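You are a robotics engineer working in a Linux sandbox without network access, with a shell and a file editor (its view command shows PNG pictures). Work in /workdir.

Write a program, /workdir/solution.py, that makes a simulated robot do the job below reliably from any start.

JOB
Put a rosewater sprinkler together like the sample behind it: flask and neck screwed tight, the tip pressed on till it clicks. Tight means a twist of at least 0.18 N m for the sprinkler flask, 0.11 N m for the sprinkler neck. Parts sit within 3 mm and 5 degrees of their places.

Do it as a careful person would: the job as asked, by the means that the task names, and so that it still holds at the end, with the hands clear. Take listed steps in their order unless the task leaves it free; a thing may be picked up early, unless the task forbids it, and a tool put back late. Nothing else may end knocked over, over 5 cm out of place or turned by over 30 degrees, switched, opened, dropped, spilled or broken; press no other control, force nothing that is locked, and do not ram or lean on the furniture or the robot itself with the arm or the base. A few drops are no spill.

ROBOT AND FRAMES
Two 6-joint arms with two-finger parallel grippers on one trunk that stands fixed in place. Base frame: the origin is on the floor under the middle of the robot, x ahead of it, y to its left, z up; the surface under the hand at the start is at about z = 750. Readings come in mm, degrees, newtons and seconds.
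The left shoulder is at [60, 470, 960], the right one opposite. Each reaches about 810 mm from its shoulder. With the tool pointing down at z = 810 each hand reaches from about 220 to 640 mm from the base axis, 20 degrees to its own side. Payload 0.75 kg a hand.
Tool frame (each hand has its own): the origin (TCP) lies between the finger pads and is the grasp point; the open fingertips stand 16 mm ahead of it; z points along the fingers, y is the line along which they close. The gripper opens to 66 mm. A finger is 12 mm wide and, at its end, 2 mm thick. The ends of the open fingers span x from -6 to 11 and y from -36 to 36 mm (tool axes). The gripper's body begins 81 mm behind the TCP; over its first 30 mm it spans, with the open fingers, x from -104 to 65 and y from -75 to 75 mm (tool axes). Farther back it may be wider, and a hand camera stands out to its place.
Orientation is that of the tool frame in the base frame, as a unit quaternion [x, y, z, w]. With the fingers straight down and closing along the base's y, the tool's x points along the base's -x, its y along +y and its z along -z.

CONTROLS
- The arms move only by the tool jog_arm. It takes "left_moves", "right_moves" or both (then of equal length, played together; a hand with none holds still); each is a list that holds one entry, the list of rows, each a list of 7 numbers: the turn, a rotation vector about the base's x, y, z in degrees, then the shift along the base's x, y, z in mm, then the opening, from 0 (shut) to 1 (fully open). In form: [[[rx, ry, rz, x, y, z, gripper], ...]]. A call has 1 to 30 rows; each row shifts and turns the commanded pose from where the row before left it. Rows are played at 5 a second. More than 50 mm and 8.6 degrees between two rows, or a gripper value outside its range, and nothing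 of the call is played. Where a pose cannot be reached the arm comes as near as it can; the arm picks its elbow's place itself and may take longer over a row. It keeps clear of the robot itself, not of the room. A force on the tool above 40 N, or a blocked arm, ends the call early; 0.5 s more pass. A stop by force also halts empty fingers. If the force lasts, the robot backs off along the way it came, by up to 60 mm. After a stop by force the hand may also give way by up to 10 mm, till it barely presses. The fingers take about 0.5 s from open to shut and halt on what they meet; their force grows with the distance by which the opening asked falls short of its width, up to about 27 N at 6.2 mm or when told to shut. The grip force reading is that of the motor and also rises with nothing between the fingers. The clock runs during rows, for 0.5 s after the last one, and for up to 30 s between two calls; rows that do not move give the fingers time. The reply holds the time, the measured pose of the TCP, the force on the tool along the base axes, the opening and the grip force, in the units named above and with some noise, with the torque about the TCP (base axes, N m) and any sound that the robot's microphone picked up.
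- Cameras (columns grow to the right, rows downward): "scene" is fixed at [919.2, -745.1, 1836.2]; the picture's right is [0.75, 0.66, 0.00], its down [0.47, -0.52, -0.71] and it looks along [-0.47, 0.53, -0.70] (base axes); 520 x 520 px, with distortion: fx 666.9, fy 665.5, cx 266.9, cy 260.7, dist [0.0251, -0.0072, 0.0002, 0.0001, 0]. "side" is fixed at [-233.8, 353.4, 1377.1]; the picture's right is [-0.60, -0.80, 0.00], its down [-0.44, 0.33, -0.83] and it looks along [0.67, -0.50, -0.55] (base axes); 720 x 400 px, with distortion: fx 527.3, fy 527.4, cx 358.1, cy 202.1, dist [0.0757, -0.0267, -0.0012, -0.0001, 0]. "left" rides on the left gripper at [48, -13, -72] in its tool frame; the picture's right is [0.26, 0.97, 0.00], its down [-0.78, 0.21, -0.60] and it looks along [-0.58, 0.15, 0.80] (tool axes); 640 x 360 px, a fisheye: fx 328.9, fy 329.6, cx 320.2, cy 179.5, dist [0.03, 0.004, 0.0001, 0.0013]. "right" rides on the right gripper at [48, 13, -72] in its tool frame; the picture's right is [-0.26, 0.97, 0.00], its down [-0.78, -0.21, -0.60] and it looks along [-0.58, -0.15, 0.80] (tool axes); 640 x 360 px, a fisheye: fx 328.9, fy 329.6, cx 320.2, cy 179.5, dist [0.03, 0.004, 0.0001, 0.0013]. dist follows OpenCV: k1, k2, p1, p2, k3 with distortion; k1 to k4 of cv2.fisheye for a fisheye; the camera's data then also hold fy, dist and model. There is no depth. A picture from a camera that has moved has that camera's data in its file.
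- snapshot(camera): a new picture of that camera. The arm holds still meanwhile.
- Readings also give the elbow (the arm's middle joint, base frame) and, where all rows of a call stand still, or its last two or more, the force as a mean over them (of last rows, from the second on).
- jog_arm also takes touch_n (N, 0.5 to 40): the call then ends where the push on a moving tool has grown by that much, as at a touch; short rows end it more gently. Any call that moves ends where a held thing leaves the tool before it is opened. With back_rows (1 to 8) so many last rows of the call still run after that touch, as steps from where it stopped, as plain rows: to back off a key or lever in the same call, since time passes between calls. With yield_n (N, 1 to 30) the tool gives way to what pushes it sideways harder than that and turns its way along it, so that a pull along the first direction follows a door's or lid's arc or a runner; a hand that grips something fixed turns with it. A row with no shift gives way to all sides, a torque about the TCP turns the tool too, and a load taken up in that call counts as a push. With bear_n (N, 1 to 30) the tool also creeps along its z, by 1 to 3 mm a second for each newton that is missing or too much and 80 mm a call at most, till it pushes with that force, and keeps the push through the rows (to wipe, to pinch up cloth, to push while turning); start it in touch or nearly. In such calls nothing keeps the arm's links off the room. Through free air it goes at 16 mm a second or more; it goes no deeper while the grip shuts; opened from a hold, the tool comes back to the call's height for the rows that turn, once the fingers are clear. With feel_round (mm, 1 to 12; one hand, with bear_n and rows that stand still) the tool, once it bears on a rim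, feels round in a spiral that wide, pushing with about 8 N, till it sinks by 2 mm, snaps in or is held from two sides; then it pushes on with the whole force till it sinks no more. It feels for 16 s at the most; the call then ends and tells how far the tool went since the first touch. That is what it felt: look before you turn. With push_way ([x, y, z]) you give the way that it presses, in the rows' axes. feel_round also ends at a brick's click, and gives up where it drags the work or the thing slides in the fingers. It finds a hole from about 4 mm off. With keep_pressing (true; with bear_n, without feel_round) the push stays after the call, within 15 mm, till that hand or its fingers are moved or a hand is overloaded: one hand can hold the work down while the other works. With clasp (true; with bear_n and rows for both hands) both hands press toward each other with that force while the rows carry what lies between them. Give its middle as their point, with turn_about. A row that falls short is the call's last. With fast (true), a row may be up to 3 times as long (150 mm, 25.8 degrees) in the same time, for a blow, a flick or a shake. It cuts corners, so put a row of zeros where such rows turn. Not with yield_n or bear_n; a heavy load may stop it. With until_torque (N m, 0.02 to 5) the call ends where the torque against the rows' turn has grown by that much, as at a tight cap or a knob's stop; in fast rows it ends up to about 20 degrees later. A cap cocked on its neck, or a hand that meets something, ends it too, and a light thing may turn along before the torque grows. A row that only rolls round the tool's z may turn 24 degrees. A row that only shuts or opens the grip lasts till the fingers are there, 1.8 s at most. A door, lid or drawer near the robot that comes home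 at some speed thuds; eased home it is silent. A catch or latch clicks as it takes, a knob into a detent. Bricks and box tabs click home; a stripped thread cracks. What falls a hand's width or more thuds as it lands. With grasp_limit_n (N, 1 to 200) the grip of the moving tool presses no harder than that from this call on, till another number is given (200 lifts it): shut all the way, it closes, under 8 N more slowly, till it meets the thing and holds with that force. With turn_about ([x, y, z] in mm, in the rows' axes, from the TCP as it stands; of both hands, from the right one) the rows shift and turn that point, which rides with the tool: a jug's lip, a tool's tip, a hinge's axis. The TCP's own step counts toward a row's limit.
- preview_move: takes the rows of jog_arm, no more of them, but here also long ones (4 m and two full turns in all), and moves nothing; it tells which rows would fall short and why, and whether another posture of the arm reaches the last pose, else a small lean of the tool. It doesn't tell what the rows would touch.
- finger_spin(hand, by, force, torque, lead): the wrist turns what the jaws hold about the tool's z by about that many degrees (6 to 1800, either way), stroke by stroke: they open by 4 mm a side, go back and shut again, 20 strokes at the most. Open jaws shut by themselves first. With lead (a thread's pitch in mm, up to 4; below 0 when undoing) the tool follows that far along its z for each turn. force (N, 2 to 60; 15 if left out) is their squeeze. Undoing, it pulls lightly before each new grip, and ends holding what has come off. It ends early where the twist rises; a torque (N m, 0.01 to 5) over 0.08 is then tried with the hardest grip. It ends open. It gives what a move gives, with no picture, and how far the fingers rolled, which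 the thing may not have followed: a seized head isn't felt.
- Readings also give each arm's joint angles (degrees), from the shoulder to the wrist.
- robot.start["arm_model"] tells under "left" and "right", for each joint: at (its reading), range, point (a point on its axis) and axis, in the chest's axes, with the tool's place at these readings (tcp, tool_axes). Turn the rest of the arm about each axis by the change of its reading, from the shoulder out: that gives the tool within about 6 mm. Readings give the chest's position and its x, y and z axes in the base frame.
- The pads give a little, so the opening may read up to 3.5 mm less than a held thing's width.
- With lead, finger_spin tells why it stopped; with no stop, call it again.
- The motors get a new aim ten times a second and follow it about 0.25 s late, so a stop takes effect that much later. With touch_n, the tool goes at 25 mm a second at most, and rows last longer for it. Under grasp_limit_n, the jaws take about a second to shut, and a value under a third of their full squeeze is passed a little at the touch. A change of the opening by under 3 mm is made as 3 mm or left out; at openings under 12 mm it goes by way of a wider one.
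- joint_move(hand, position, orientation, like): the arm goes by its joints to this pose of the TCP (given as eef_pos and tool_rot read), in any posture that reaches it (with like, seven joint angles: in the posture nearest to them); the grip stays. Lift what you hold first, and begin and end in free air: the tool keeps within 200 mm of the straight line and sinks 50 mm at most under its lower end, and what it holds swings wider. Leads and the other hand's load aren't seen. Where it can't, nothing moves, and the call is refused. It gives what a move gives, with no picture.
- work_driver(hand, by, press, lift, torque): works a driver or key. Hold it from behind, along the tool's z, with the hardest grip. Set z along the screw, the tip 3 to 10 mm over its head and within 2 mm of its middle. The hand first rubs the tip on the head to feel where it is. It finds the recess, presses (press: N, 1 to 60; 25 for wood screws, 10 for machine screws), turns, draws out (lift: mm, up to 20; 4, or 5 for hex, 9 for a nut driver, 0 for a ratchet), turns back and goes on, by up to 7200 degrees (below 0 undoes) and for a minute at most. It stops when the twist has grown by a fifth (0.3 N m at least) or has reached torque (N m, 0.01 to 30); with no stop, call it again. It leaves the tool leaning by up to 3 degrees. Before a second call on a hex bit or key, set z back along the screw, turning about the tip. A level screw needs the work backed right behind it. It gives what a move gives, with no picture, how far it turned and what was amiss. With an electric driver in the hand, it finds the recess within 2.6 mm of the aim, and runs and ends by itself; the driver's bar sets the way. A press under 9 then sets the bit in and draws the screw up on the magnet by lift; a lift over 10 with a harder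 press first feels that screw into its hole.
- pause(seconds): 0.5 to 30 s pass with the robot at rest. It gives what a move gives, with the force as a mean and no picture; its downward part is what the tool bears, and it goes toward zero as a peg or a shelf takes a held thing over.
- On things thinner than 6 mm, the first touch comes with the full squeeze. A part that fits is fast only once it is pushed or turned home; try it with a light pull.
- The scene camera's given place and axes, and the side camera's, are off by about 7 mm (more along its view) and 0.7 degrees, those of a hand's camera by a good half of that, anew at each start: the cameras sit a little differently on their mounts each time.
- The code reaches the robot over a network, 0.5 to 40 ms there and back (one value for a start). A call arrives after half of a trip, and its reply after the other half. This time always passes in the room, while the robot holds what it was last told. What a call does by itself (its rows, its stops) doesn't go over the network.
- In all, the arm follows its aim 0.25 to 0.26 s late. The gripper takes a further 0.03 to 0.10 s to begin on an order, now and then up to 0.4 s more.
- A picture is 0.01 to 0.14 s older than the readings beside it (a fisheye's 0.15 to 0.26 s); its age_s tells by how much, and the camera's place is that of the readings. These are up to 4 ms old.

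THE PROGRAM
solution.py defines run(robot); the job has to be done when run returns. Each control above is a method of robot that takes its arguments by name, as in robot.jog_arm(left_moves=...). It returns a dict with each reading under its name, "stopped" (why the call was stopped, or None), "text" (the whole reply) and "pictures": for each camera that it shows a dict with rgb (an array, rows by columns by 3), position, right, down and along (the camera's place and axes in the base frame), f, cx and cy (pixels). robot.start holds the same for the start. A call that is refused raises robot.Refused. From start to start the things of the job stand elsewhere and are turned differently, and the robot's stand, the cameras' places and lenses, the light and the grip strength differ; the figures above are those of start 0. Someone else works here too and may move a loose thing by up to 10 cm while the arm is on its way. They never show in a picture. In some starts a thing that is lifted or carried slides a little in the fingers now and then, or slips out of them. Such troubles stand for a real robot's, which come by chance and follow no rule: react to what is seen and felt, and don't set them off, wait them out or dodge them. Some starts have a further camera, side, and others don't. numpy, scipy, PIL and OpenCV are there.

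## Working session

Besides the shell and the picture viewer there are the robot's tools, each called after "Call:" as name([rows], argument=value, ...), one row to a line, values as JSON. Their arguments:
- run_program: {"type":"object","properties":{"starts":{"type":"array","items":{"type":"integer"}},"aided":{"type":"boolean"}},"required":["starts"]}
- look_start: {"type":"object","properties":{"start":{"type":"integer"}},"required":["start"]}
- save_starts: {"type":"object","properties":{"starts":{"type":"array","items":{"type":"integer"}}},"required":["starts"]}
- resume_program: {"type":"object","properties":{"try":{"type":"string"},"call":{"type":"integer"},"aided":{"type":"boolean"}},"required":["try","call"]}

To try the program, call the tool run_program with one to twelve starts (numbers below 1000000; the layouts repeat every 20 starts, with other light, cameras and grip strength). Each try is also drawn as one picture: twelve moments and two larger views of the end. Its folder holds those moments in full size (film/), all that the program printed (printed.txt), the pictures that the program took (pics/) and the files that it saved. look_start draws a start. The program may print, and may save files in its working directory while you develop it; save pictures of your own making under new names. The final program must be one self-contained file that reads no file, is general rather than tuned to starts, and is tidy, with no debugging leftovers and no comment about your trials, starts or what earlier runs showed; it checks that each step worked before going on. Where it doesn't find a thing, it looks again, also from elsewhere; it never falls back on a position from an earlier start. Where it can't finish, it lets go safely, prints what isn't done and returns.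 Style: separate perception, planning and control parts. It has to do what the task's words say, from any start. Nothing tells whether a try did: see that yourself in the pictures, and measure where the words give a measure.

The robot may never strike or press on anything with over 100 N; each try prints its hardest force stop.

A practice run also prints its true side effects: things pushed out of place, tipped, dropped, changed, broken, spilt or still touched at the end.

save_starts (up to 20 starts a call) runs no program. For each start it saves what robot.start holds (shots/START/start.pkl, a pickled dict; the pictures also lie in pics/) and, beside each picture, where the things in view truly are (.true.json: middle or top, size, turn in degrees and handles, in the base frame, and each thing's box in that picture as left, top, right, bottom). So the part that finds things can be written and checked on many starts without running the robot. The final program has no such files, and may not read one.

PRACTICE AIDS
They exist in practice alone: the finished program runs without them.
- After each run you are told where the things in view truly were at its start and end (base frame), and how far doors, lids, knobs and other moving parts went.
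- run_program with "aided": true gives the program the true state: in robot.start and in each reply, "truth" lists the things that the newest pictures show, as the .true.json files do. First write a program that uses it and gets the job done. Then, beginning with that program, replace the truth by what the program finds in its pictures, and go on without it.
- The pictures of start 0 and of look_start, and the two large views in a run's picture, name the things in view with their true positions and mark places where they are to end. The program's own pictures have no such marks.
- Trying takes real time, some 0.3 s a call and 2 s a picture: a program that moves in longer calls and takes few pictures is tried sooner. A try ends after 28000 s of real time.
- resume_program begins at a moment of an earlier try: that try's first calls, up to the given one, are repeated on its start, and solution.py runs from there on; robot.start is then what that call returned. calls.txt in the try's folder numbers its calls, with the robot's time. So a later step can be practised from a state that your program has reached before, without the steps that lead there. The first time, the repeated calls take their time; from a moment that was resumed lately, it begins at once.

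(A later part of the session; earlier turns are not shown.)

```bash
cd /workdir && sed -n 430,810p solution.py
```

```text
    def __init__(self, camera, data, joints, gaps):
        self.camera, self.joints, self.gaps, self.fits = camera, joints, gaps, {}
        self.lens = Lens(data)
        self.given = given_pose(data)
        rgb = data["rgb"].astype(np.float32)
        lab = cv2.cvtColor(cv2.GaussianBlur(rgb / 255, (0, 0), 0.7), cv2.COLOR_RGB2Lab)
        self.materials = self._materials(rgb)
        self.colour = np.dstack([lab * np.float32([0.6, 1, 1]), 20 * ramp(self.materials[ENAMEL], 0.35, 1)])
        self.masked = self._robot_mask(rgb)
        self.specks = self._specks(rgb)

    @staticmethod
    def _specks(rgb):
        """How much darker than its near surroundings each pixel is."""
        light = cv2.GaussianBlur(rgb.mean(2), (0, 0), 0.6)
        around = cv2.morphologyEx(light, cv2.MORPH_CLOSE, cv2.getStructuringElement(cv2.MORPH_ELLIPSE, (7, 7)))
        return (around - light) / (around + 20)

    @staticmethod
    def _materials(rgb):
        smooth = np.log(cv2.GaussianBlur(rgb, (0, 0), 0.8) + 12)
        red, yellow = smooth[..., 0] - smooth[..., 1], smooth[..., 1] - smooth[..., 2]
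        light = rgb.mean(2)
        grey = (light > 60) & (rgb.max(2) < 245) & (np.abs(red - 0.03) < 0.1) & (np.abs(yellow - 0.1) < 0.11)
        if grey.sum() < 100:
            grey = np.ones_like(grey)
        red, yellow, level = red - np.median(red[grey]), yellow - np.median(yellow[grey]), np.median(light[grey])
        glare = ramp(smooth[..., :2].mean(2), np.log(min(1.45 * level, 225) + 12), np.log(min(1.8 * level, 250) + 13))
        lit = ramp(light, 25, 45)
        felt = ramp(-red, 0.12, 0.3)
        wood = ramp(red, 0.04, 0.13) * ramp(yellow, 0.03, 0.1) * lit
        brass = np.maximum(ramp(yellow, 0.06, 0.18) * ramp(red, -0.35, -0.15) * ramp(red, 0.22, 0.12) * lit, glare)
        copper = np.maximum(ramp(red, 0.12, 0.3), 0.7 * glare)
        enamel = cv2.morphologyEx(ramp(-red, 0.38, 0.68), cv2.MORPH_CLOSE, cv2.getStructuringElement(cv2.MORPH_ELLIPSE, (7, 7)))
        rubber = ramp(light, 0.7 * level, 0.4 * level) * (1 - felt)
        return np.float32([felt, wood, brass, copper, np.maximum(enamel, 0.35 * felt), rubber])

    @staticmethod
    def _robot_mask(rgb):
        smooth = cv2.GaussianBlur(rgb, (0, 0), 1.5)
        light = smooth.mean(2)
        dark = (light < 0.42 * np.percentile(light, 75)) & (smooth[..., 1] - smooth[..., 0] < 9)
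        dark = cv2.morphologyEx(dark.astype(np.uint8), cv2.MORPH_OPEN, np.ones((5, 5)))
        _, labels, stats, _ = cv2.connectedComponentsWithStats(dark)
        large = stats[:, cv2.CC_STAT_AREA] > 1500
        large[0] = False
        return cv2.dilate(large[labels].astype(np.uint8), np.ones((9, 9))) > 0

    def without(self, camera, bodies):
        """The same picture with some solids of revolution, given as shapes and poses, masked as well."""
        twin, mask = copy(self), np.zeros(self.masked.shape, np.uint8)
        for shape, frame in bodies:
            rings = inward(camera, outward(frame, shape.rings))
            for pair in zip(rings, rings[1:]):
                if np.min(pair, axis=(0, 1))[2] > 5:
                    cv2.fillConvexPoly(mask, cv2.convexHull(np.int32(self.lens.project(np.vstack(pair)).round())), 1)
        twin.masked = self.masked | (cv2.dilate(mask, np.ones((5, 5))) > 0)
        return twin

    def unmasked(self):
        twin = copy(self)
        twin.masked = np.zeros_like(self.masked)
        return twin

    @staticmethod
    def sample(image, pixels):
        pixels = pixels.astype(np.float32)
        return cv2.remap(image, pixels[..., 0], pixels[..., 1], cv2.INTER_LINEAR, borderMode=cv2.BORDER_REPLICATE)

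    def material_at(self, camera, points, material):
        """How much the picture shows of a material at some points, and whether it shows those points at all."""
        local = inward(camera, points)
        pixels = self.lens.project(local)
        shown = (local[..., 2] > 5) & self.lens.covers(pixels)
        columns, rows = np.moveaxis(np.round(pixels).astype(int) * shown[..., None], -1, 0)
        shown &= ~self.masked[rows, columns]
        return self.materials[material, rows, columns] * shown, shown

    def contrast(self, camera, inner, outer, material):
        """How much more of a material shows at the inner points than at the outer ones, and which pairs show."""
        (inside, shown), (outside, also_shown) = (self.material_at(camera, points, material) for points in (inner, outer))
        return (inside - outside) * (shown & also_shown), shown & also_shown

    def match(self, outline, spread):
        """For each outline point: how far along its normal the fitting edge lies, and how clear that edge is."""
        reach = np.ceil(3 * spread.max() + 2.5)
        steps = np.arange(-reach, reach + 0.1, 0.5)
        normals = outline["normal"]
        pixels = outline["pixel"][:, None] + steps[:, None] * normals[:, None]
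        sideways = np.c_[normals[:, 1], -normals[:, 0]][:, None]
        colour = sum(self.sample(self.colour, pixels + k * sideways) for k in (-1, 0, 1)) / 3
        rows = np.arange(len(normals))
        material = np.array([self.sample(layer, pixels) for layer in self.materials])[outline["material"], rows]
        slope = np.linalg.norm(colour[:, 2:] - colour[:, :-2], axis=2)[:, 2:-2]
        middle, steps = slope[:, 1:-1], steps[4:-4]
        crease = (outline["kind"] == CREASE)[:, None]
        gate = np.where(crease, 0.5 * (0.05 + material[:, :-8]), 0.05 + material[:, :-8] * (1 - 0.7 * material[:, 8:]))
        quality = ((middle >= slope[:, :-2]) & (middle > slope[:, 2:])) * middle / (middle + 5) * gate
        score = quality * np.exp(-steps ** 2 / (2 * spread[:, None] ** 2)) * (np.abs(steps) < 3 * spread[:, None])
        best = score.argmax(1)
        before, peak, after = (slope[rows, best + k] for k in range(3))
        fraction = 0.25 * (before - after) / np.minimum(before - 2 * peak + after, -1e-6)
        found = score[rows, best] > 0
        return (steps[best] + fraction) * found, quality[rows, best] * found


def given_pose(data):
    axes = Rotation.from_matrix(np.c_[data["right"], data["down"], data["along"]]).as_matrix()
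    return pose(data["position"], axes)


def read_pose(reading, hand):
    return pose(reading[hand + "_eef_pos"], Rotation.from_quat(reading[hand + "_tool_rot"]).as_matrix())


# ======================================================================== perception: where things are

# A thing with its nominal place in the frame of its parent: the room (None), a hand or another body.
Body = namedtuple("Body", "shape parent place")


class Belief:
    """One Gaussian over the arms' joint errors, the cameras' mounts and the poses of all bodies.

    Each has a block of six numbers. Pictures update them all at once, by fitting outlines to edges.
    """
    JOINT_ERROR = np.array([1.5, 1.5, 1.5, 2.5, 2.5, 3.0])
    JOINT_DRIFT = np.array([0.06, 0.08, 0.08, 0.15, 0.15, 0.15])
    DRIFT_LENGTH = 15.0
    HAND_MOUNT = np.array([0.45, 0.45, 0.45, 2.5, 2.5, 5.0])
    FIXED_MOUNT = np.array([0.6, 0.6, 0.6, 6.0, 6.0, 12.0])
    EDGE_NOISE = 1.5
    SPREADS = (9.0, 6.0, 4.0, 2.8, 2.0, 1.4, 1.1)

    def __init__(self, start):
        self.mean, self.covariance = np.zeros(0), np.zeros((0, 0))
        self.blocks, self.priors, self.bodies = {}, {}, {}
        self.chains = {hand: Chain(start, hand) for hand in HANDS}
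        self.mounts = {hand: inverse(read_pose(start, hand)) @ given_pose(start["pictures"][hand]) for hand in HANDS}
        self.joints = {hand: self.chains[hand].zero for hand in HANDS}
        self.cameras = tuple(start["pictures"])
        for hand in HANDS:
            self._restart(("error", hand), self.JOINT_ERROR)
            self._restart(("drift", hand), self.JOINT_DRIFT)
        for camera in self.cameras:
            self._restart(("mount", camera), self.HAND_MOUNT if camera in HANDS else self.FIXED_MOUNT)

    # ---------------------------------------------------------------- bookkeeping

    def _restart(self, key, sigma):
        if key not in self.blocks:
            self.blocks[key] = slice(len(self.mean), len(self.mean) + 6)
            self.mean, self.covariance = np.pad(self.mean, (0, 6)), np.pad(self.covariance, (0, 6))
        block = self.blocks[key]
        self.priors[key] = np.square(sigma)
        self.mean[block] = self.covariance[block] = self.covariance[:, block] = 0
        self.covariance[block, block] = np.diag(self.priors[key])

    def copy(self):
        twin = copy(self)
        for field in ("mean", "covariance", "blocks", "priors", "bodies", "joints"):
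            setattr(twin, field, getattr(self, field).copy())
        return twin

    def put(self, name, parent, place, sigma):
        """Starts a body anew at a place in its parent's frame; sigma is for its turn, then its shift."""
        self.bodies[name] = Body(SHAPES[name], parent, place)
        self._restart(name, sigma)

    def swivel(self, name, pivot, rotation):
        """Turns a body about one of its points, in its own axes."""
        block = self.blocks[name]
        moved = pose(self.mean[block][3:], turn(self.mean[block][:3])) @ pose(pivot - rotation @ pivot, rotation)
        self.mean[block] = np.r_[turn_vector(moved[:3, :3]), moved[:3, 3]]

    def loosen(self, key, sigma):
        block = self.blocks[key]
        self.covariance[block, block] += np.diag(np.square(sigma))

    def forget_certainty(self):
        """Keeps the estimates but returns to the first uncertainty, so that pictures can be used once more."""
        self.covariance = np.diag(np.concatenate([self.priors[key] for key in self.blocks]))

    def hand_over(self, name, parent, sigma):
        """Ties a body, where it stands, to another parent, and adds to its uncertainty."""
        body, block = self.bodies[name], self.blocks[name]
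        frame, twists = self.frame(name)
        parent_frame, parent_twists = self.frame(parent)
        change = np.eye(len(self.mean))
        change[block] = np.linalg.solve(self._own_twists(frame, frame), twists - parent_twists)
        self.covariance = change @ self.covariance @ change.T
        self.bodies[name] = body._replace(parent=parent, place=inverse(parent_frame) @ frame)
        self.mean[block] = 0
        self.loosen(name, sigma)

    def follow(self, joints):
        """Takes the arms' new readings; what was learnt for one posture only fades as they leave it."""
        for hand in HANDS:
            keep = self._kept_drift(hand, joints[hand])
            block = self.blocks["drift", hand]
            self.mean[block] *= keep
            self.covariance[block] *= keep
            self.covariance[:, block] *= keep
            self.loosen(("drift", hand), self.JOINT_DRIFT * np.sqrt(1 - keep ** 2))
            self.joints[hand] = joints[hand]

    def _kept_drift(self, hand, joints):
        way = np.linalg.norm((joints - self.joints[hand]) * [1, 1, 1, 1, 1, 0.1])
        return np.exp(-way / self.DRIFT_LENGTH)

    def held(self, hand):
        """The body that is in a hand, or None."""
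        return next((name for name, body in self.bodies.items() if body.parent == hand), None)

    def carrier(self, name):
        """The hand that a body goes with, or None."""
        while name in self.bodies:
            name = self.bodies[name].parent
        return name

    def stack(self, name):
        """A body and all that sit on it."""
        return [name, *(upper for other, body in self.bodies.items() if body.parent == name for upper in self.stack(other))]

    def strays(self):
        """The parts that lie about, neither on their pegs nor on the work nor in a hand."""
        return [name for name, body in self.bodies.items() if name in PARTS and PARTS[name].base and body.parent is None]

    def ground(self, points):
        """The height of the table, or of a board's felt, under some points."""
        over = [(np.abs(inward(self.pose(name), points)[..., :2]) < SHAPES[name].half).all(-1) for name in BOARDS]
        return TABLE_Z + Board.felt_z * np.any(over, axis=0)

    def joint_error(self, hand, joints):
        """True less read joint angles, near these readings."""
        drift = self.mean[self.blocks["drift", hand]] * self._kept_drift(hand, joints)
        return self.mean[self.blocks["error", hand]] + drift

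    # ---------------------------------------------------------------- frames

    @staticmethod
    def _own_twists(frame, nominal):
        axes = frame[:3, :3] * DEG
        return np.block([[axes, np.zeros((3, 3))], [np.cross(frame[:3, 3], axes.T).T, nominal[:3, :3]]])

    def _displaced(self, key, nominal, twists):
        block = self.blocks[key]
        frame = nominal @ pose(self.mean[block][3:], turn(self.mean[block][:3]))
        twists = twists.copy()
        twists[:, block] += self._own_twists(frame, nominal)
        return frame, twists

    def frame(self, name):
        """The pose of a body or a tool, and how each number of the estimate moves it."""
        twists = np.zeros((6, len(self.mean)))
        if name is None:
            return np.eye(4), twists
        if name in HANDS:
            joints = self.joints[name]
            tool, by_joint = self.chains[name].forward_twists(joints + self.joint_error(name, joints))
            twists[:, self.blocks["error", name]] = twists[:, self.blocks["drift", name]] = by_joint
            return tool, twists
        body = self.bodies[name]
        parent, twists = self.frame(body.parent)
        return self._displaced(name, parent @ body.place, twists)

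    def camera_frame(self, picture):
        if picture.camera not in HANDS:
            return self._displaced(("mount", picture.camera), picture.given, self.frame(None)[1])
        tool, twists = self.frame(picture.camera)
        return self._displaced(("mount", picture.camera), tool @ self.mounts[picture.camera], twists)

    def pose(self, name):
        return self.frame(name)[0]

    def position(self, name):
        return self.pose(name)[:3, 3]

    def relative(self, name, other):
        return inverse(self.pose(other)) @ self.pose(name)

    def doubt(self, name, other, point):
        """Covariance of the gap between two frames at a point of the room."""
        twists = self.frame(name)[1] - self.frame(other)[1]
        rates = twists[3:] + np.cross(twists[:3].T, point).T
        return rates @ self.covariance @ rates.T

    # ---------------------------------------------------------------- fitting

    def outline(self, picture, names, spacing=3.5):
        """The visible edge points of these bodies, with the rate at which the estimate moves each across its edge."""
        camera, camera_twists = self.camera_frame(picture)
        lens, eye = picture.lens, camera[:3, 3]
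        frames = {name: self.frame(name) for name in self.bodies}
        seen = [(name, self.bodies[name].shape, *frames[name]) for name in names]
        fingers = None
        if picture.camera in HANDS:
            fingers, (tool, tool_twists) = Fingers(picture.gaps[picture.camera]), self.frame(picture.camera)
            if fingers.gap > Fingers.SMALLEST_GAP:
                seen.append(("fingers", fingers, tool, tool_twists))
        pieces = []
        for name, shape, frame, twists in seen:
            step = spacing * np.linalg.norm(eye - frame[:3, 3]) / lens.focal[0]
            points, tangents, normals, kind, material, weight = shape.edges(inward(frame, eye), step)
            points = outward(frame, points)
            local = inward(camera, points)
            pixels = lens.project(local)
            keep = (local[:, 2] > 5) & lens.covers(pixels)
            if name != "fingers":
                keep &= ~behind_trunk(eye, points)
                if self.bodies[name].parent != picture.camera:
                    keep[keep] = ~picture.masked[pixels[keep, 1].astype(int), pixels[keep, 0].astype(int)]
                if fingers:
                    keep &= ~fingers.hides(inward(tool, eye), inward(tool, points))
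            for other, body in self.bodies.items():
                keep[keep] = ~self._hidden(body.shape, frames[other][0], eye, points[keep], -0.25 if other == name else 1.0)
            rates = np.stack([(lens.project(local[keep] + 1e-2 * axis) - pixels[keep]) / 1e-2 for axis in camera[:3, :3]], -1)
            along = unit(np.einsum("nij,nj->ni", rates, tangents[keep] @ frame[:3, :3].T))
            across = np.c_[-along[:, 1], along[:, 0]]
            gradient = np.einsum("ni,nij->nj", across, rates)
            side = np.where((gradient * (normals[keep] @ frame[:3, :3].T)).sum(1, keepdims=True) < 0, -1.0, 1.0)
            gradient *= side
            pieces.append(dict(name=np.full(keep.sum(), name), pixel=pixels[keep], normal=across * side, kind=kind[keep],
                               material=material[keep], weight=weight[keep],
                               rate=np.c_[np.cross(points[keep], gradient), gradient] @ (twists - camera_twists)))
        return {key: np.concatenate([piece[key] for piece in pieces]) for key in pieces[0]} if pieces else None

    @staticmethod
    def _hidden(shape, frame, eye, points, grow):
        middle = outward(frame, [0, 0, shape.height / 2]) - eye
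        size = np.hypot(shape.radius, shape.height / 2) + 2
        near = np.linalg.norm(np.cross(unit(points - eye), middle), axis=1) < size
        if near.any():
            near[near] = shape.hides(inward(frame, eye), inward(frame, points[near]), grow)
        return near

    def observe(self, picture, names, pins=()):
        """Fits these bodies to the picture. Returns, for each, how well it fits (0 to 1) and its count of edge points.

        Pins (body, point on it, pixel) tell roughly where a body shows; they only start the fit.
        """
        prior, information = self.mean.copy(), np.linalg.inv(self.covariance)
        for _ in range(3 if pins else 0):
            rates, misses = self._pinned(picture, pins)
            pull = rates.T @ misses / 4 + information @ (prior - self.mean)
            self.mean += np.linalg.solve(information + rates.T @ rates / 4, pull)
        for widest in self.SPREADS:
            outline = self.outline(picture, names)
            if outline is None or len(outline["name"]) < 3:
                self.mean = prior
                return {name: (0.0, 0) for name in names}
            rates = outline["rate"]
            spread = np.clip(2 * np.sqrt(((rates @ self.covariance) * rates).sum(1)), self.SPREADS[-1], widest)
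            misses, quality = picture.match(outline, spread)
            step = np.zeros_like(prior)
            for _ in range(5):
                left = misses - rates @ step
                weight = quality * outline["weight"] / (1 + (left / (0.6 * spread)) ** 2) / self.EDGE_NOISE ** 2
                total = information + rates.T @ (rates * weight[:, None])
                step = np.linalg.solve(total, rates.T @ (weight * misses) + information @ (prior - self.mean))
            self.mean += step
        self.covariance = np.linalg.inv((total + total.T) / 2)
        agreement = quality * (np.abs(misses - rates @ step) < 1.2)
        limb = outline["kind"] == LIMB
        return {name: (float(agreement[mine].mean()) if mine.any() else 0.0, int(mine.sum()))
                for name in (*names, "fingers") for mine in [limb & (outline["name"] == name)]}

    def _pinned(self, picture, pins):
        camera, camera_twists = self.camera_frame(picture)
        rates, misses = [], []
        for name, point, pixel in pins:
            frame, twists = self.frame(name)
            point = outward(frame, point)
            local = inward(camera, point)
            shown = picture.lens.project(local)
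            gradient = (picture.lens.project(local + 1e-2 * camera[:3, :3]) - shown).T / 1e-2
            rates.append(np.c_[np.cross(point, gradient), gradient] @ (twists - camera_twists))
            misses.append(pixel - shown)
        return np.vstack(rates), np.concatenate(misses)
```

```bash
cd /workdir && sed -n 810,1200p solution.py
```

```text
# ======================================================================== perception: finding things

def resting(shape, axis):
    """The pose in which a part with its axis this way rests on level ground, its heart over the origin."""
    rotation = rotation_onto(UP, axis)
    heart = rotation @ shape.heart.mean(0)
    return pose([-heart[0], -heart[1], -(shape.rings @ rotation[2]).min()], rotation)


def directions(tilts, step):
    """Directions at these angles from the vertical, about so many degrees apart."""
    return [turn(UP * heading) @ turn([0, tilt, 0]) @ UP for tilt in tilts
            for heading in np.linspace(0, 360, int(360 * np.sin(tilt * DEG) / step) + 1, endpoint=False)]


def probes(shape, frame, eye, pixel_angle, slack=0.0):
    """Pairs of points just inside and just outside a shape's outline, or by some slack more."""
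    local_eye = inward(frame, eye)
    pixel = pixel_angle * np.linalg.norm(local_eye)
    points, tangents, normals, kind, material, _ = shape.edges(local_eye, 5 * pixel + slack)
    keep = (kind == LIMB) & (material == shape.material) & ~shape.hides(local_eye, points, -0.25)
    across = unit(np.cross(tangents, points - local_eye))
    across *= np.sign((across * normals).sum(1, keepdims=True))
    depths = (3.0 * pixel, 8.0) if isinstance(shape, Board) else (2.0 * pixel + slack,)
    return [outward(frame, np.vstack([(points + side * depth * across)[keep] for depth in depths])) for side in (-1, 1)]


def filling(views, shape, stance, spots):
    """How much of a shape's material some views (picture, camera's pose) show at each spot, and how well each view shows it."""
    hearts = spots[:, None] + outward(stance, shape.heart)
    samples = np.array([picture.material_at(camera, hearts, shape.material) for picture, camera in views])
    filled, shown = samples.mean(3).swapaxes(0, 1)
    return filled.sum(0) / np.maximum(shown.sum(0), 1), shown


def candidates(views, shape, stances, spots, count, slack=0.0):
    """The few poses, each a stance at a spot, at which an outline stands out best in some views."""
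    filled, shown = filling(views, shape, stances[0], spots)
    spots, shown, found = spots[filled > 0.4], shown[:, filled > 0.4], []
    tiles = spots[:, :2] // 60
    for tile in np.unique(tiles, axis=0):
        inside = (tiles == tile).all(1)
        near, middle = spots[inside], spots[inside].mean(0)
        clearest = [views[index] for index in np.argsort(-shown[:, inside].mean(1))[:4]]
        for stance in stances:
            contrast = np.zeros(len(near))
            for picture, camera in clearest:
                pair = probes(shape, shifted(stance, middle), camera[:3, 3], 1 / picture.lens.focal[0], slack)
                inner, outer = ((near - middle)[:, None] + points for points in pair)
                contrast += picture.contrast(camera, inner, outer, shape.material)[0].mean(1) / len(clearest)
            found.append((contrast.max(), shifted(stance, near[contrast.argmax()])))
    chosen = []
    for contrast, frame in sorted(found, key=lambda entry: -entry[0]):
        if contrast > 0.15 and len(chosen) < count and all(np.abs(difference(frame, other)).max() > 25 for other in chosen):
            chosen.append(frame)
    return chosen


def spots_between(low, high, step=3.0):
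    xs, ys = np.meshgrid(np.arange(low[0], high[0], step), np.arange(low[1], high[1], step))
    return np.c_[xs.ravel(), ys.ravel(), np.full(xs.size, TABLE_Z)]


# How well a thing fits a picture at a pose, and the pins that lead a fit there.
Sighting = namedtuple("Sighting", "score frame pins")


class Eyes:
    """Keeps the belief up to date with the robot's readings and pictures."""
    ON_PEG = (0.3, 0.3, 0.01, 0.5, 0.5, 0.2)
    ON_GROUND = (1.0, 1.0, 0.01, 2.0, 2.0, 0.3)
    SLID = (4.0, 4.0, 0.01, 0.8, 0.8, 1.0)
    ASTRAY = (8.0, 8.0, 0.01, 3.0, 3.0, 3.0)
    WORK_AREA = ((200, -480), (800, 480))
    FARTHEST_MOVE = 125.0
    MISFIT, GOOD_FIT, FEWEST_POINTS = 0.08, 0.16, 25
    PROMINENT = 0.33
    PAD = np.array([0.0, 0.0, 6.0])

    def __init__(self, robot):
        self.robot, self.belief = robot, Belief(robot.start)
        self.missing, self.moved = set(STANDING), set()
        self.first_survey = None
        self.note(robot.start)

    def note(self, reply):
        self.reading = reply
        self.belief.follow({hand: chain.refine(chain.from_reading(reply[hand + "_joint angles"]), read_pose(reply, hand))
                            for hand, chain in self.belief.chains.items()})

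    def pictures(self, cameras):
        """Takes pictures, all at one moment, since a soft arm creeps on."""
        belief, joints = self.belief, dict(self.belief.joints)
        shots = {camera: self.robot.snapshot(camera=camera)["pictures"][camera] for camera in cameras}
        for hand in shots.keys() & HANDS:
            joints[hand] = belief.chains[hand].refine(joints[hand], given_pose(shots[hand]) @ inverse(belief.mounts[hand]))
        belief.follow(joints)
        gaps = {hand: self.reading[hand + "_finger_gap"] for hand in HANDS}
        return [Picture(camera, data, joints, gaps) for camera, data in shots.items()]

    def look(self, cameras):
        return [self.study(picture) for picture in self.pictures(cameras)]

    def study(self, picture):
        """Fits all things to a picture. Those that are missing or not in their places are sought.

        Any brass ball may pass for the foot, so that counts as missing till a second picture shows it in the same place.
        """
        belief, camera = self.belief, picture.camera
        if belief.held(camera):
            self.follow_hold(picture, belief.held(camera))
        trial = belief.copy()
        picture.fits = trial.observe(picture, list(belief.bodies))
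        self.missing -= {name for name in self.missing
                         if self.shows(picture, name) and self._prominence(picture, trial, name) > self.PROMINENT}
        wanted = [name for name in STANDING if name in self.missing or self._doubtful(picture, name)]
        found = {name: self.seek(picture, name) for name in wanted}
        self.missing -= {name for name in wanted if found[name] and name != "foot"}
        if wanted:
            gone = [part for name in wanted if not found[name] and self.misses(picture, name) for part in belief.stack(name)]
            present = [name for name in belief.bodies if name not in gone]
            picture.fits.update(belief.observe(picture, present, sum(found.values(), [])))
        else:
            belief.mean, belief.covariance = trial.mean, trial.covariance
        if "tip" in belief.bodies and belief.bodies["tip"].parent not in BOARDS:
            self.read_holes(picture, belief, 150)
        return picture

    @staticmethod
    def read_holes(picture, belief, farthest):
        """The tip's outline hardly tells how it leans; from near by, its rings of holes do. Returns whether they show."""
        middle = 15.5 * UP
        camera = inverse(belief.pose("tip") @ pose(middle)) @ belief.camera_frame(picture)[0]
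        if np.linalg.norm(camera[:3, 3]) > farthest:
            return False
        leans = Rotation.from_rotvec(np.array(list(product(range(-20, 21), range(-20, 21), [0]))) * DEG).as_matrix()
        holes = np.einsum("mij,nj->mni", leans, TIP_HOLES - middle)
        facing = (unit(holes) * unit(camera[:3, 3] - holes)).sum(-1) > 0.25
        darkness = picture.sample(picture.specks, picture.lens.project(inward(camera, holes)))
        scores = (darkness * facing).sum(1) / np.maximum(facing.sum(1), 80)
        clear = scores.max() > max(0.06, 3 * np.median(scores))
        if clear:
            belief.swivel("tip", middle, leans[scores.argmax()])
        return clear

    def shows(self, picture, name):
        """Whether a picture clearly shows a thing in its place."""
        fit, count = picture.fits.get(name, (0.0, 0))
        return count >= self.FEWEST_POINTS and fit > self.GOOD_FIT

    def misses(self, picture, name):
        """Whether a picture should have shown a thing and did not. The collar's glints blur it from afar."""
        fit, count = picture.fits.get(name, (0.0, 0))
        return count >= self.FEWEST_POINTS * (2 if name == "collar" else 1) and fit < self.MISFIT

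    def gone(self, name, pictures):
        """Whether a thing is clearly missing in one of some pictures and shows in none."""
        return any(self.misses(picture, name) for picture in pictures) and self.unconfirmed(name, pictures)

    def unconfirmed(self, name, pictures):
        """Whether the place of a thing is in view in some pictures and none of them clearly shows it."""
        in_view = any(picture.fits.get(name, (0.0, 0))[1] >= self.FEWEST_POINTS for picture in pictures)
        return in_view and not any(self.shows(picture, name) for picture in pictures)

    def _doubtful(self, picture, name):
        body = self.belief.bodies.get(name)
        return body is not None and body.parent is None and any(self.misses(picture, part) for part in self.belief.stack(name))

    def refit(self, pictures):
        """Uses pictures once more, now that everything in them is roughly known."""
        belief, joints = self.belief, dict(self.belief.joints)
        belief.forget_certainty()
        for picture in pictures:
            belief.follow(picture.joints)
            belief.observe(picture, list(belief.bodies))
        belief.follow(joints)

    def table_edge(self, inside):
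        """How near to the robot the table reaches: the first line across it, seen from a place known to be on it."""
        picture, = self.pictures(["scene"])
        fits = self.belief.observe(picture, list(self.belief.bodies))
        if max(fits[name][0] for name in BOARDS) < self.GOOD_FIT:
            return inside
        xs = np.arange(inside, inside - 200, -2.0)
        points = np.array([[[x, y, TABLE_Z] for y in range(-380, 381, 10)] for x in xs])
        colours = picture.sample(picture.colour, picture.lens.project(inward(self.belief.camera_frame(picture)[0], points)))
        change = np.linalg.norm(np.median(colours[6:] - colours[:-6], axis=1), axis=1)
        return xs[np.argmax(change > 2.2) + 3]

    # ---------------------------------------------------------------- parts in the fingers

    def follow_hold(self, picture, part):
        """A part may slide or turn in the fingers: this moves it to where it fits its hand's picture far better."""
        belief, shape, hand = self.belief, SHAPES[part], picture.camera
        tool, hold, bare = belief.pose(hand), belief.relative(part, hand), picture.unmasked()
        camera, down = inverse(tool) @ belief.camera_frame(picture)[0], unit(-tool[2, :3] * [1, 0, 1])
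        pivot = outward(hold, PARTS[part].carry.height * UP)

        def likelihood(shifts, place):
            aside = np.linalg.norm(shifts - np.maximum(shifts @ down, 0)[..., None] * down, axis=-1)
            return 1 / (1 + (aside / 7) ** 2) / (1 + (angle_between(place[:3, 2], hold[:3, 2]) / 40) ** 2)

        def refined(start):
            fit, place = self._held_fit(picture, part, start)
            return fit * likelihood(outward(place, PARTS[part].carry.height * UP) - pivot, place), place

        shifts = np.array(list(product(range(-9, 10), [0], range(-3, 15))), float)
        angles, rough = np.arange(-3, 4) * np.clip(330 / shape.height, 4, 10), []
        for sideways, forward in product([0] if part == "neck" else angles, angles):
            place = pose(pivot, turn([sideways, forward, 0])) @ shifted(hold, -pivot)
            pair = probes(shape, place, camera[:3, 3], 1 / picture.lens.focal[0], 0.2)
            scores = bare.contrast(camera, *(points + shifts[:, None] for points in pair), shape.material)[0].mean(1)
            scores *= likelihood(shifts, place)
            rough.append((scores.max(), shifted(place, shifts[scores.argmax()])))
        rough.sort(key=lambda entry: -entry[0])
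        score, place = max((refined(start) for _, start in rough[:10]), key=lambda entry: entry[0])
        present = refined(hold)[0]
        if score > max(1.4 * present, present + 0.05):
            belief.put(part, hand, place, self.SLID)

    def hold_from_gap(self, hand):
        """A part that was caught as it slipped hangs, at the lowest, by its highest place that is as wide as the fingers' gap."""
        belief, part = self.belief, self.belief.held(hand)
        shape, axes = SHAPES[part], belief.relative(part, hand)[:3, :3]
        height = max(z for r, z in shape.profile if r >= min(self.reading[hand + "_finger_gap"] / 2, shape.radius))
        belief.put(part, hand, pose(self.PAD - height * axes[:, 2], axes), self.SLID)

    def _held_fit(self, picture, part, start):
        """Fits a held part to its hand's picture. Returns how well it fits, and the hold that it comes to."""
        trial = self.belief.copy()
        trial.put(part, picture.camera, start, self.SLID)
        trial.observe(picture, [part])
        return self._edge_fit(picture, trial, part), trial.relative(part, picture.camera)

    @staticmethod
    def _edge_fit(picture, belief, part):
        """How well a part's outline fits a picture; the edges around a hole that is in view add to it."""
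        outline, shape = belief.outline(picture, [part]), SHAPES[part]
        if len(outline["kind"]) < 3:
            return 0.0
        misses, quality = picture.match(outline, np.full(len(outline["kind"]), Belief.SPREADS[-1]))
        kinds = [(outline["name"] == part) & (outline["kind"] == kind)
                 for kind in ((LIMB, CREASE) if shape.bore or shape.socket else (LIMB,))]
        return sum((quality * (np.abs(misses) < 1.2))[mine].sum() / max(mine.sum(), 1) for mine in kinds)

    # ---------------------------------------------------------------- things that stand on the table

    def _stand(self, belief, name, frame):
        """Starts a thing anew, roughly at a pose on the table; a new board comes with its parts."""
        new = name not in belief.bodies
        belief.put(name, None, frame, (0.02, 0.02, 10.0 if name in BOARDS else 0.01, 40.0, 40.0, 0.1))
        if new and name in BOARDS:
            for part, (along, height) in SHAPES[name].pegs.items():
                belief.put(part, name, pose([along, 0, height]), self.ON_PEG)

    def _sighting(self, picture, name, frame):
        """Fits a thing and all on it, starting from a pose; the part that stands out least gives the score."""
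        trial = self.belief.copy()
        self._stand(trial, name, frame)
        fit, count = trial.observe(picture, trial.stack(name))[name]
        camera = trial.camera_frame(picture)[0]
        score = min(self._prominence(picture, trial, part) for part in trial.stack(name) if part != "collar")
        if fit < self.GOOD_FIT or count < self.FEWEST_POINTS or not self._plausible(picture, trial, name):
            score = 0.0
        pins = [(name, point, picture.lens.project(inward(camera, outward(trial.pose(name), point))))
                for point in ([[60, 0, 10], [-60, 0, 10]] if name in BOARDS else [[0, 0, 10]])]
        return Sighting(score, frame, pins)

    @staticmethod
    def _prominence(picture, belief, name):
        """How clearly a body's material ends at its outline, from 0 to 1; 0 where too little of it is in view."""
        camera, shape = belief.camera_frame(picture)[0], SHAPES[name]
        inner, outer = probes(shape, belief.pose(name), camera[:3, 3], 1 / picture.lens.focal[0])
        contrast, shown = picture.contrast(camera, inner, outer, shape.material)
        return contrast.sum() / max(shown.sum(), 0.75 * len(shown))

    def _plausible(self, picture, belief, name):
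        """A foot stands on the bare table, and the sample's is the one that has a bead on it from the start."""
        if name not in ("foot", "sample"):
            return True
        camera, frame = belief.camera_frame(picture)[0], belief.pose(name)
        outer = probes(SHAPES["foot"], frame, camera[:3, 3], 1 / picture.lens.focal[0])[1]
        if picture.material_at(camera, outer[None], FELT)[0].mean() > 0.1 and name in self.missing:
            return False
        return "bead" in belief.stack(name) or self._bears_bead(picture, belief, name) == (name == "sample")

    @staticmethod
    def _bears_bead(picture, belief, name):
        """Whether a foot has a bead on it, as the sample's has; None where the picture does not tell."""
        ring = outward(shifted(belief.pose(name), PARTS["bead"].home * UP), SHAPES["bead"].heart * [1.5, 1.5, 1])
        camera = belief.camera_frame(picture)[0]
        copper, shown = picture.material_at(camera, ring[None], COPPER)
        brass = picture.material_at(camera, ring[None], BRASS)[0]
        return bool((copper > brass + 0.1).mean() > 0.2) if shown.all() else None

    def seek(self, picture, name):
        """Searches a picture for a thing on the table and starts it anew where it is found. Returns its pins."""
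        belief, known = self.belief, name in self.belief.bodies
        place = belief.position(name) if known else None
        bounds = self.WORK_AREA if name in self.missing else (place - self.FARTHEST_MOVE, place + self.FARTHEST_MOVE)
        stances = [pose(rotation=turn(UP * angle)) for angle in range(0, 360, 10 if name in BOARDS else 360)]
        frames = candidates([(picture, belief.camera_frame(picture)[0])], SHAPES[name], stances, spots_between(*bounds), 6)
        best = max((self._sighting(picture, name, frame) for frame in frames), key=lambda sighting: sighting.score, default=None)
        if best is None or best.score < self.PROMINENT:
            return []
        if known:
            shift = np.linalg.norm(best.frame[:3, 3] - place)
            doubt = np.sqrt(np.trace(belief.doubt(name, picture.camera, place)))
            if shift < max(3 * doubt, 5):
                self.missing.discard(name)
            if doubt > 5 and shift < 3 * doubt:
                return best.pins
            if shift > 5:
                self.moved.add(name)
        self._stand(belief, name, best.frame)
        return best.pins

    # ---------------------------------------------------------------- parts that have gone astray

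    @staticmethod
    def _unexplained(belief, pictures):
        """Views, as pictures with their cameras' poses, in which all the known parts are masked."""
        trial, views = belief.copy(), []
        for picture in pictures:
            trial.follow(picture.joints)
            trial.observe(picture, list(trial.bodies))
            camera = trial.camera_frame(picture)[0]
            known = [(SHAPES[name], trial.pose(name)) for name in trial.bodies if name not in BOARDS]
            views.append((picture.without(camera, known), camera))
        return views

    def glimpse(self, part, pictures):
        """Rough poses, the likeliest first, at which a lost part may stand or lie: on the ground, or on the work."""
        belief, shape = self.belief, SHAPES[part]
        spots = spots_between(*self.WORK_AREA)
        spots[:, 2] = belief.ground(spots)
        base = PARTS[part].base
        if base in belief.stack("foot"):
            heights = np.arange(PARTS[part].loose, SHAPES[base].height + 3, 3.0)
            spots = np.vstack([spots, outward(belief.pose(base), heights[:, None] * UP)])
        stances = [resting(shape, axis) for axis in directions((0, 90), 1200 / max(shape.height, 30))]
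        if self.first_survey:
            spots = spots[filling(self._unexplained(*self.first_survey), shape, stances[0], spots)[0] < 0.25]
        return candidates(self._unexplained(belief, pictures), shape, stances, spots, 3, slack=2.0)

    def pin_down(self, part, rough, pictures):
        """Fits a lost part, near a rough pose but turned in any way, to some near pictures. Returns whether it is there."""
        belief, shape = self.belief, SHAPES[part]
        skin, step = outward(rough, shape.skin), max(2.5, shape.radius / 6)
        spots = np.array(list(product(*(np.arange(low - 12, high + 12, step) for low, high in zip(skin.min(0), skin.max(0))))))
        apart = 14 if part == "neck" else 22.5
        rotations = [rotation_onto(UP, axis) for axis in directions(np.arange(0, 91 if shape.bore else 170, apart), apart)]
        stances = [pose(-rotation @ shape.heart.mean(0), rotation) for rotation in rotations]
        starts = candidates(self._unexplained(belief, pictures), shape, stances, spots, 10, slack=1.0)
        trials = [self._trial(part, start, pictures) for start in starts]
        score, frame = max(trials, key=lambda trial: trial[0], default=(0.0, None))
        if score > self.PROMINENT * self.GOOD_FIT:
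            self._lodge(part, frame)
        return part in belief.bodies

    def _lodge(self, part, frame):
        """Starts a found part anew: on its base, its peg or the ground where it stands on one of them, else just as it was seen."""
        belief, base = self.belief, PARTS[part].base
        board = next(name for name in BOARDS if part in SHAPES[name].pegs)
        along, height = SHAPES[board].pegs[part]
        rests = [(board, [along, 0, height], self.ON_PEG), (None, [*frame[:2, 3], belief.ground(frame[:3, 3])], self.ON_GROUND)]
        if base in belief.stack("foot"):
            rests += [(base, height * UP, self.ON_PEG) for height in (PARTS[part].loose, PARTS[part].home)]
        misses = [np.linalg.norm(outward(belief.pose(parent), point) - frame[:3, 3]) for parent, point, _ in rests]
        parent, point, sigma = rests[np.argmin(misses)]
        if min(misses) < 4 and angle_between(frame[:3, 2], UP) < 10:
            belief.put(part, parent, pose(point), sigma)
        else:
            belief.put(part, None, frame, (3.0, 3.0, 0.01, 1.5, 1.5, 1.5))

    def _trial(self, part, frame, pictures):
        """Fits a part to pictures, starting from a pose. Returns how well it fits without sinking into the ground, and its pose."""
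        for _ in range(2):
            trial, scores = self.belief.copy(), []
            trial.put(part, None, frame, self.ASTRAY)
            for picture in pictures:
                trial.follow(picture.joints)
                trial.observe(picture, list(trial.bodies))
                holes = part == "tip" and self.read_holes(picture, trial, 220)
                scores.append((self._edge_fit(picture, trial, part) + 0.5 * holes) * self._prominence(picture, trial, part))
            frame = trial.pose(part)
        points = outward(frame, SHAPES[part].rings)
        sunk = max(0.0, trial.ground(points).min() - points[..., 2].min())
        return np.mean(scores) / (1 + (sunk / 5) ** 2), frame
```

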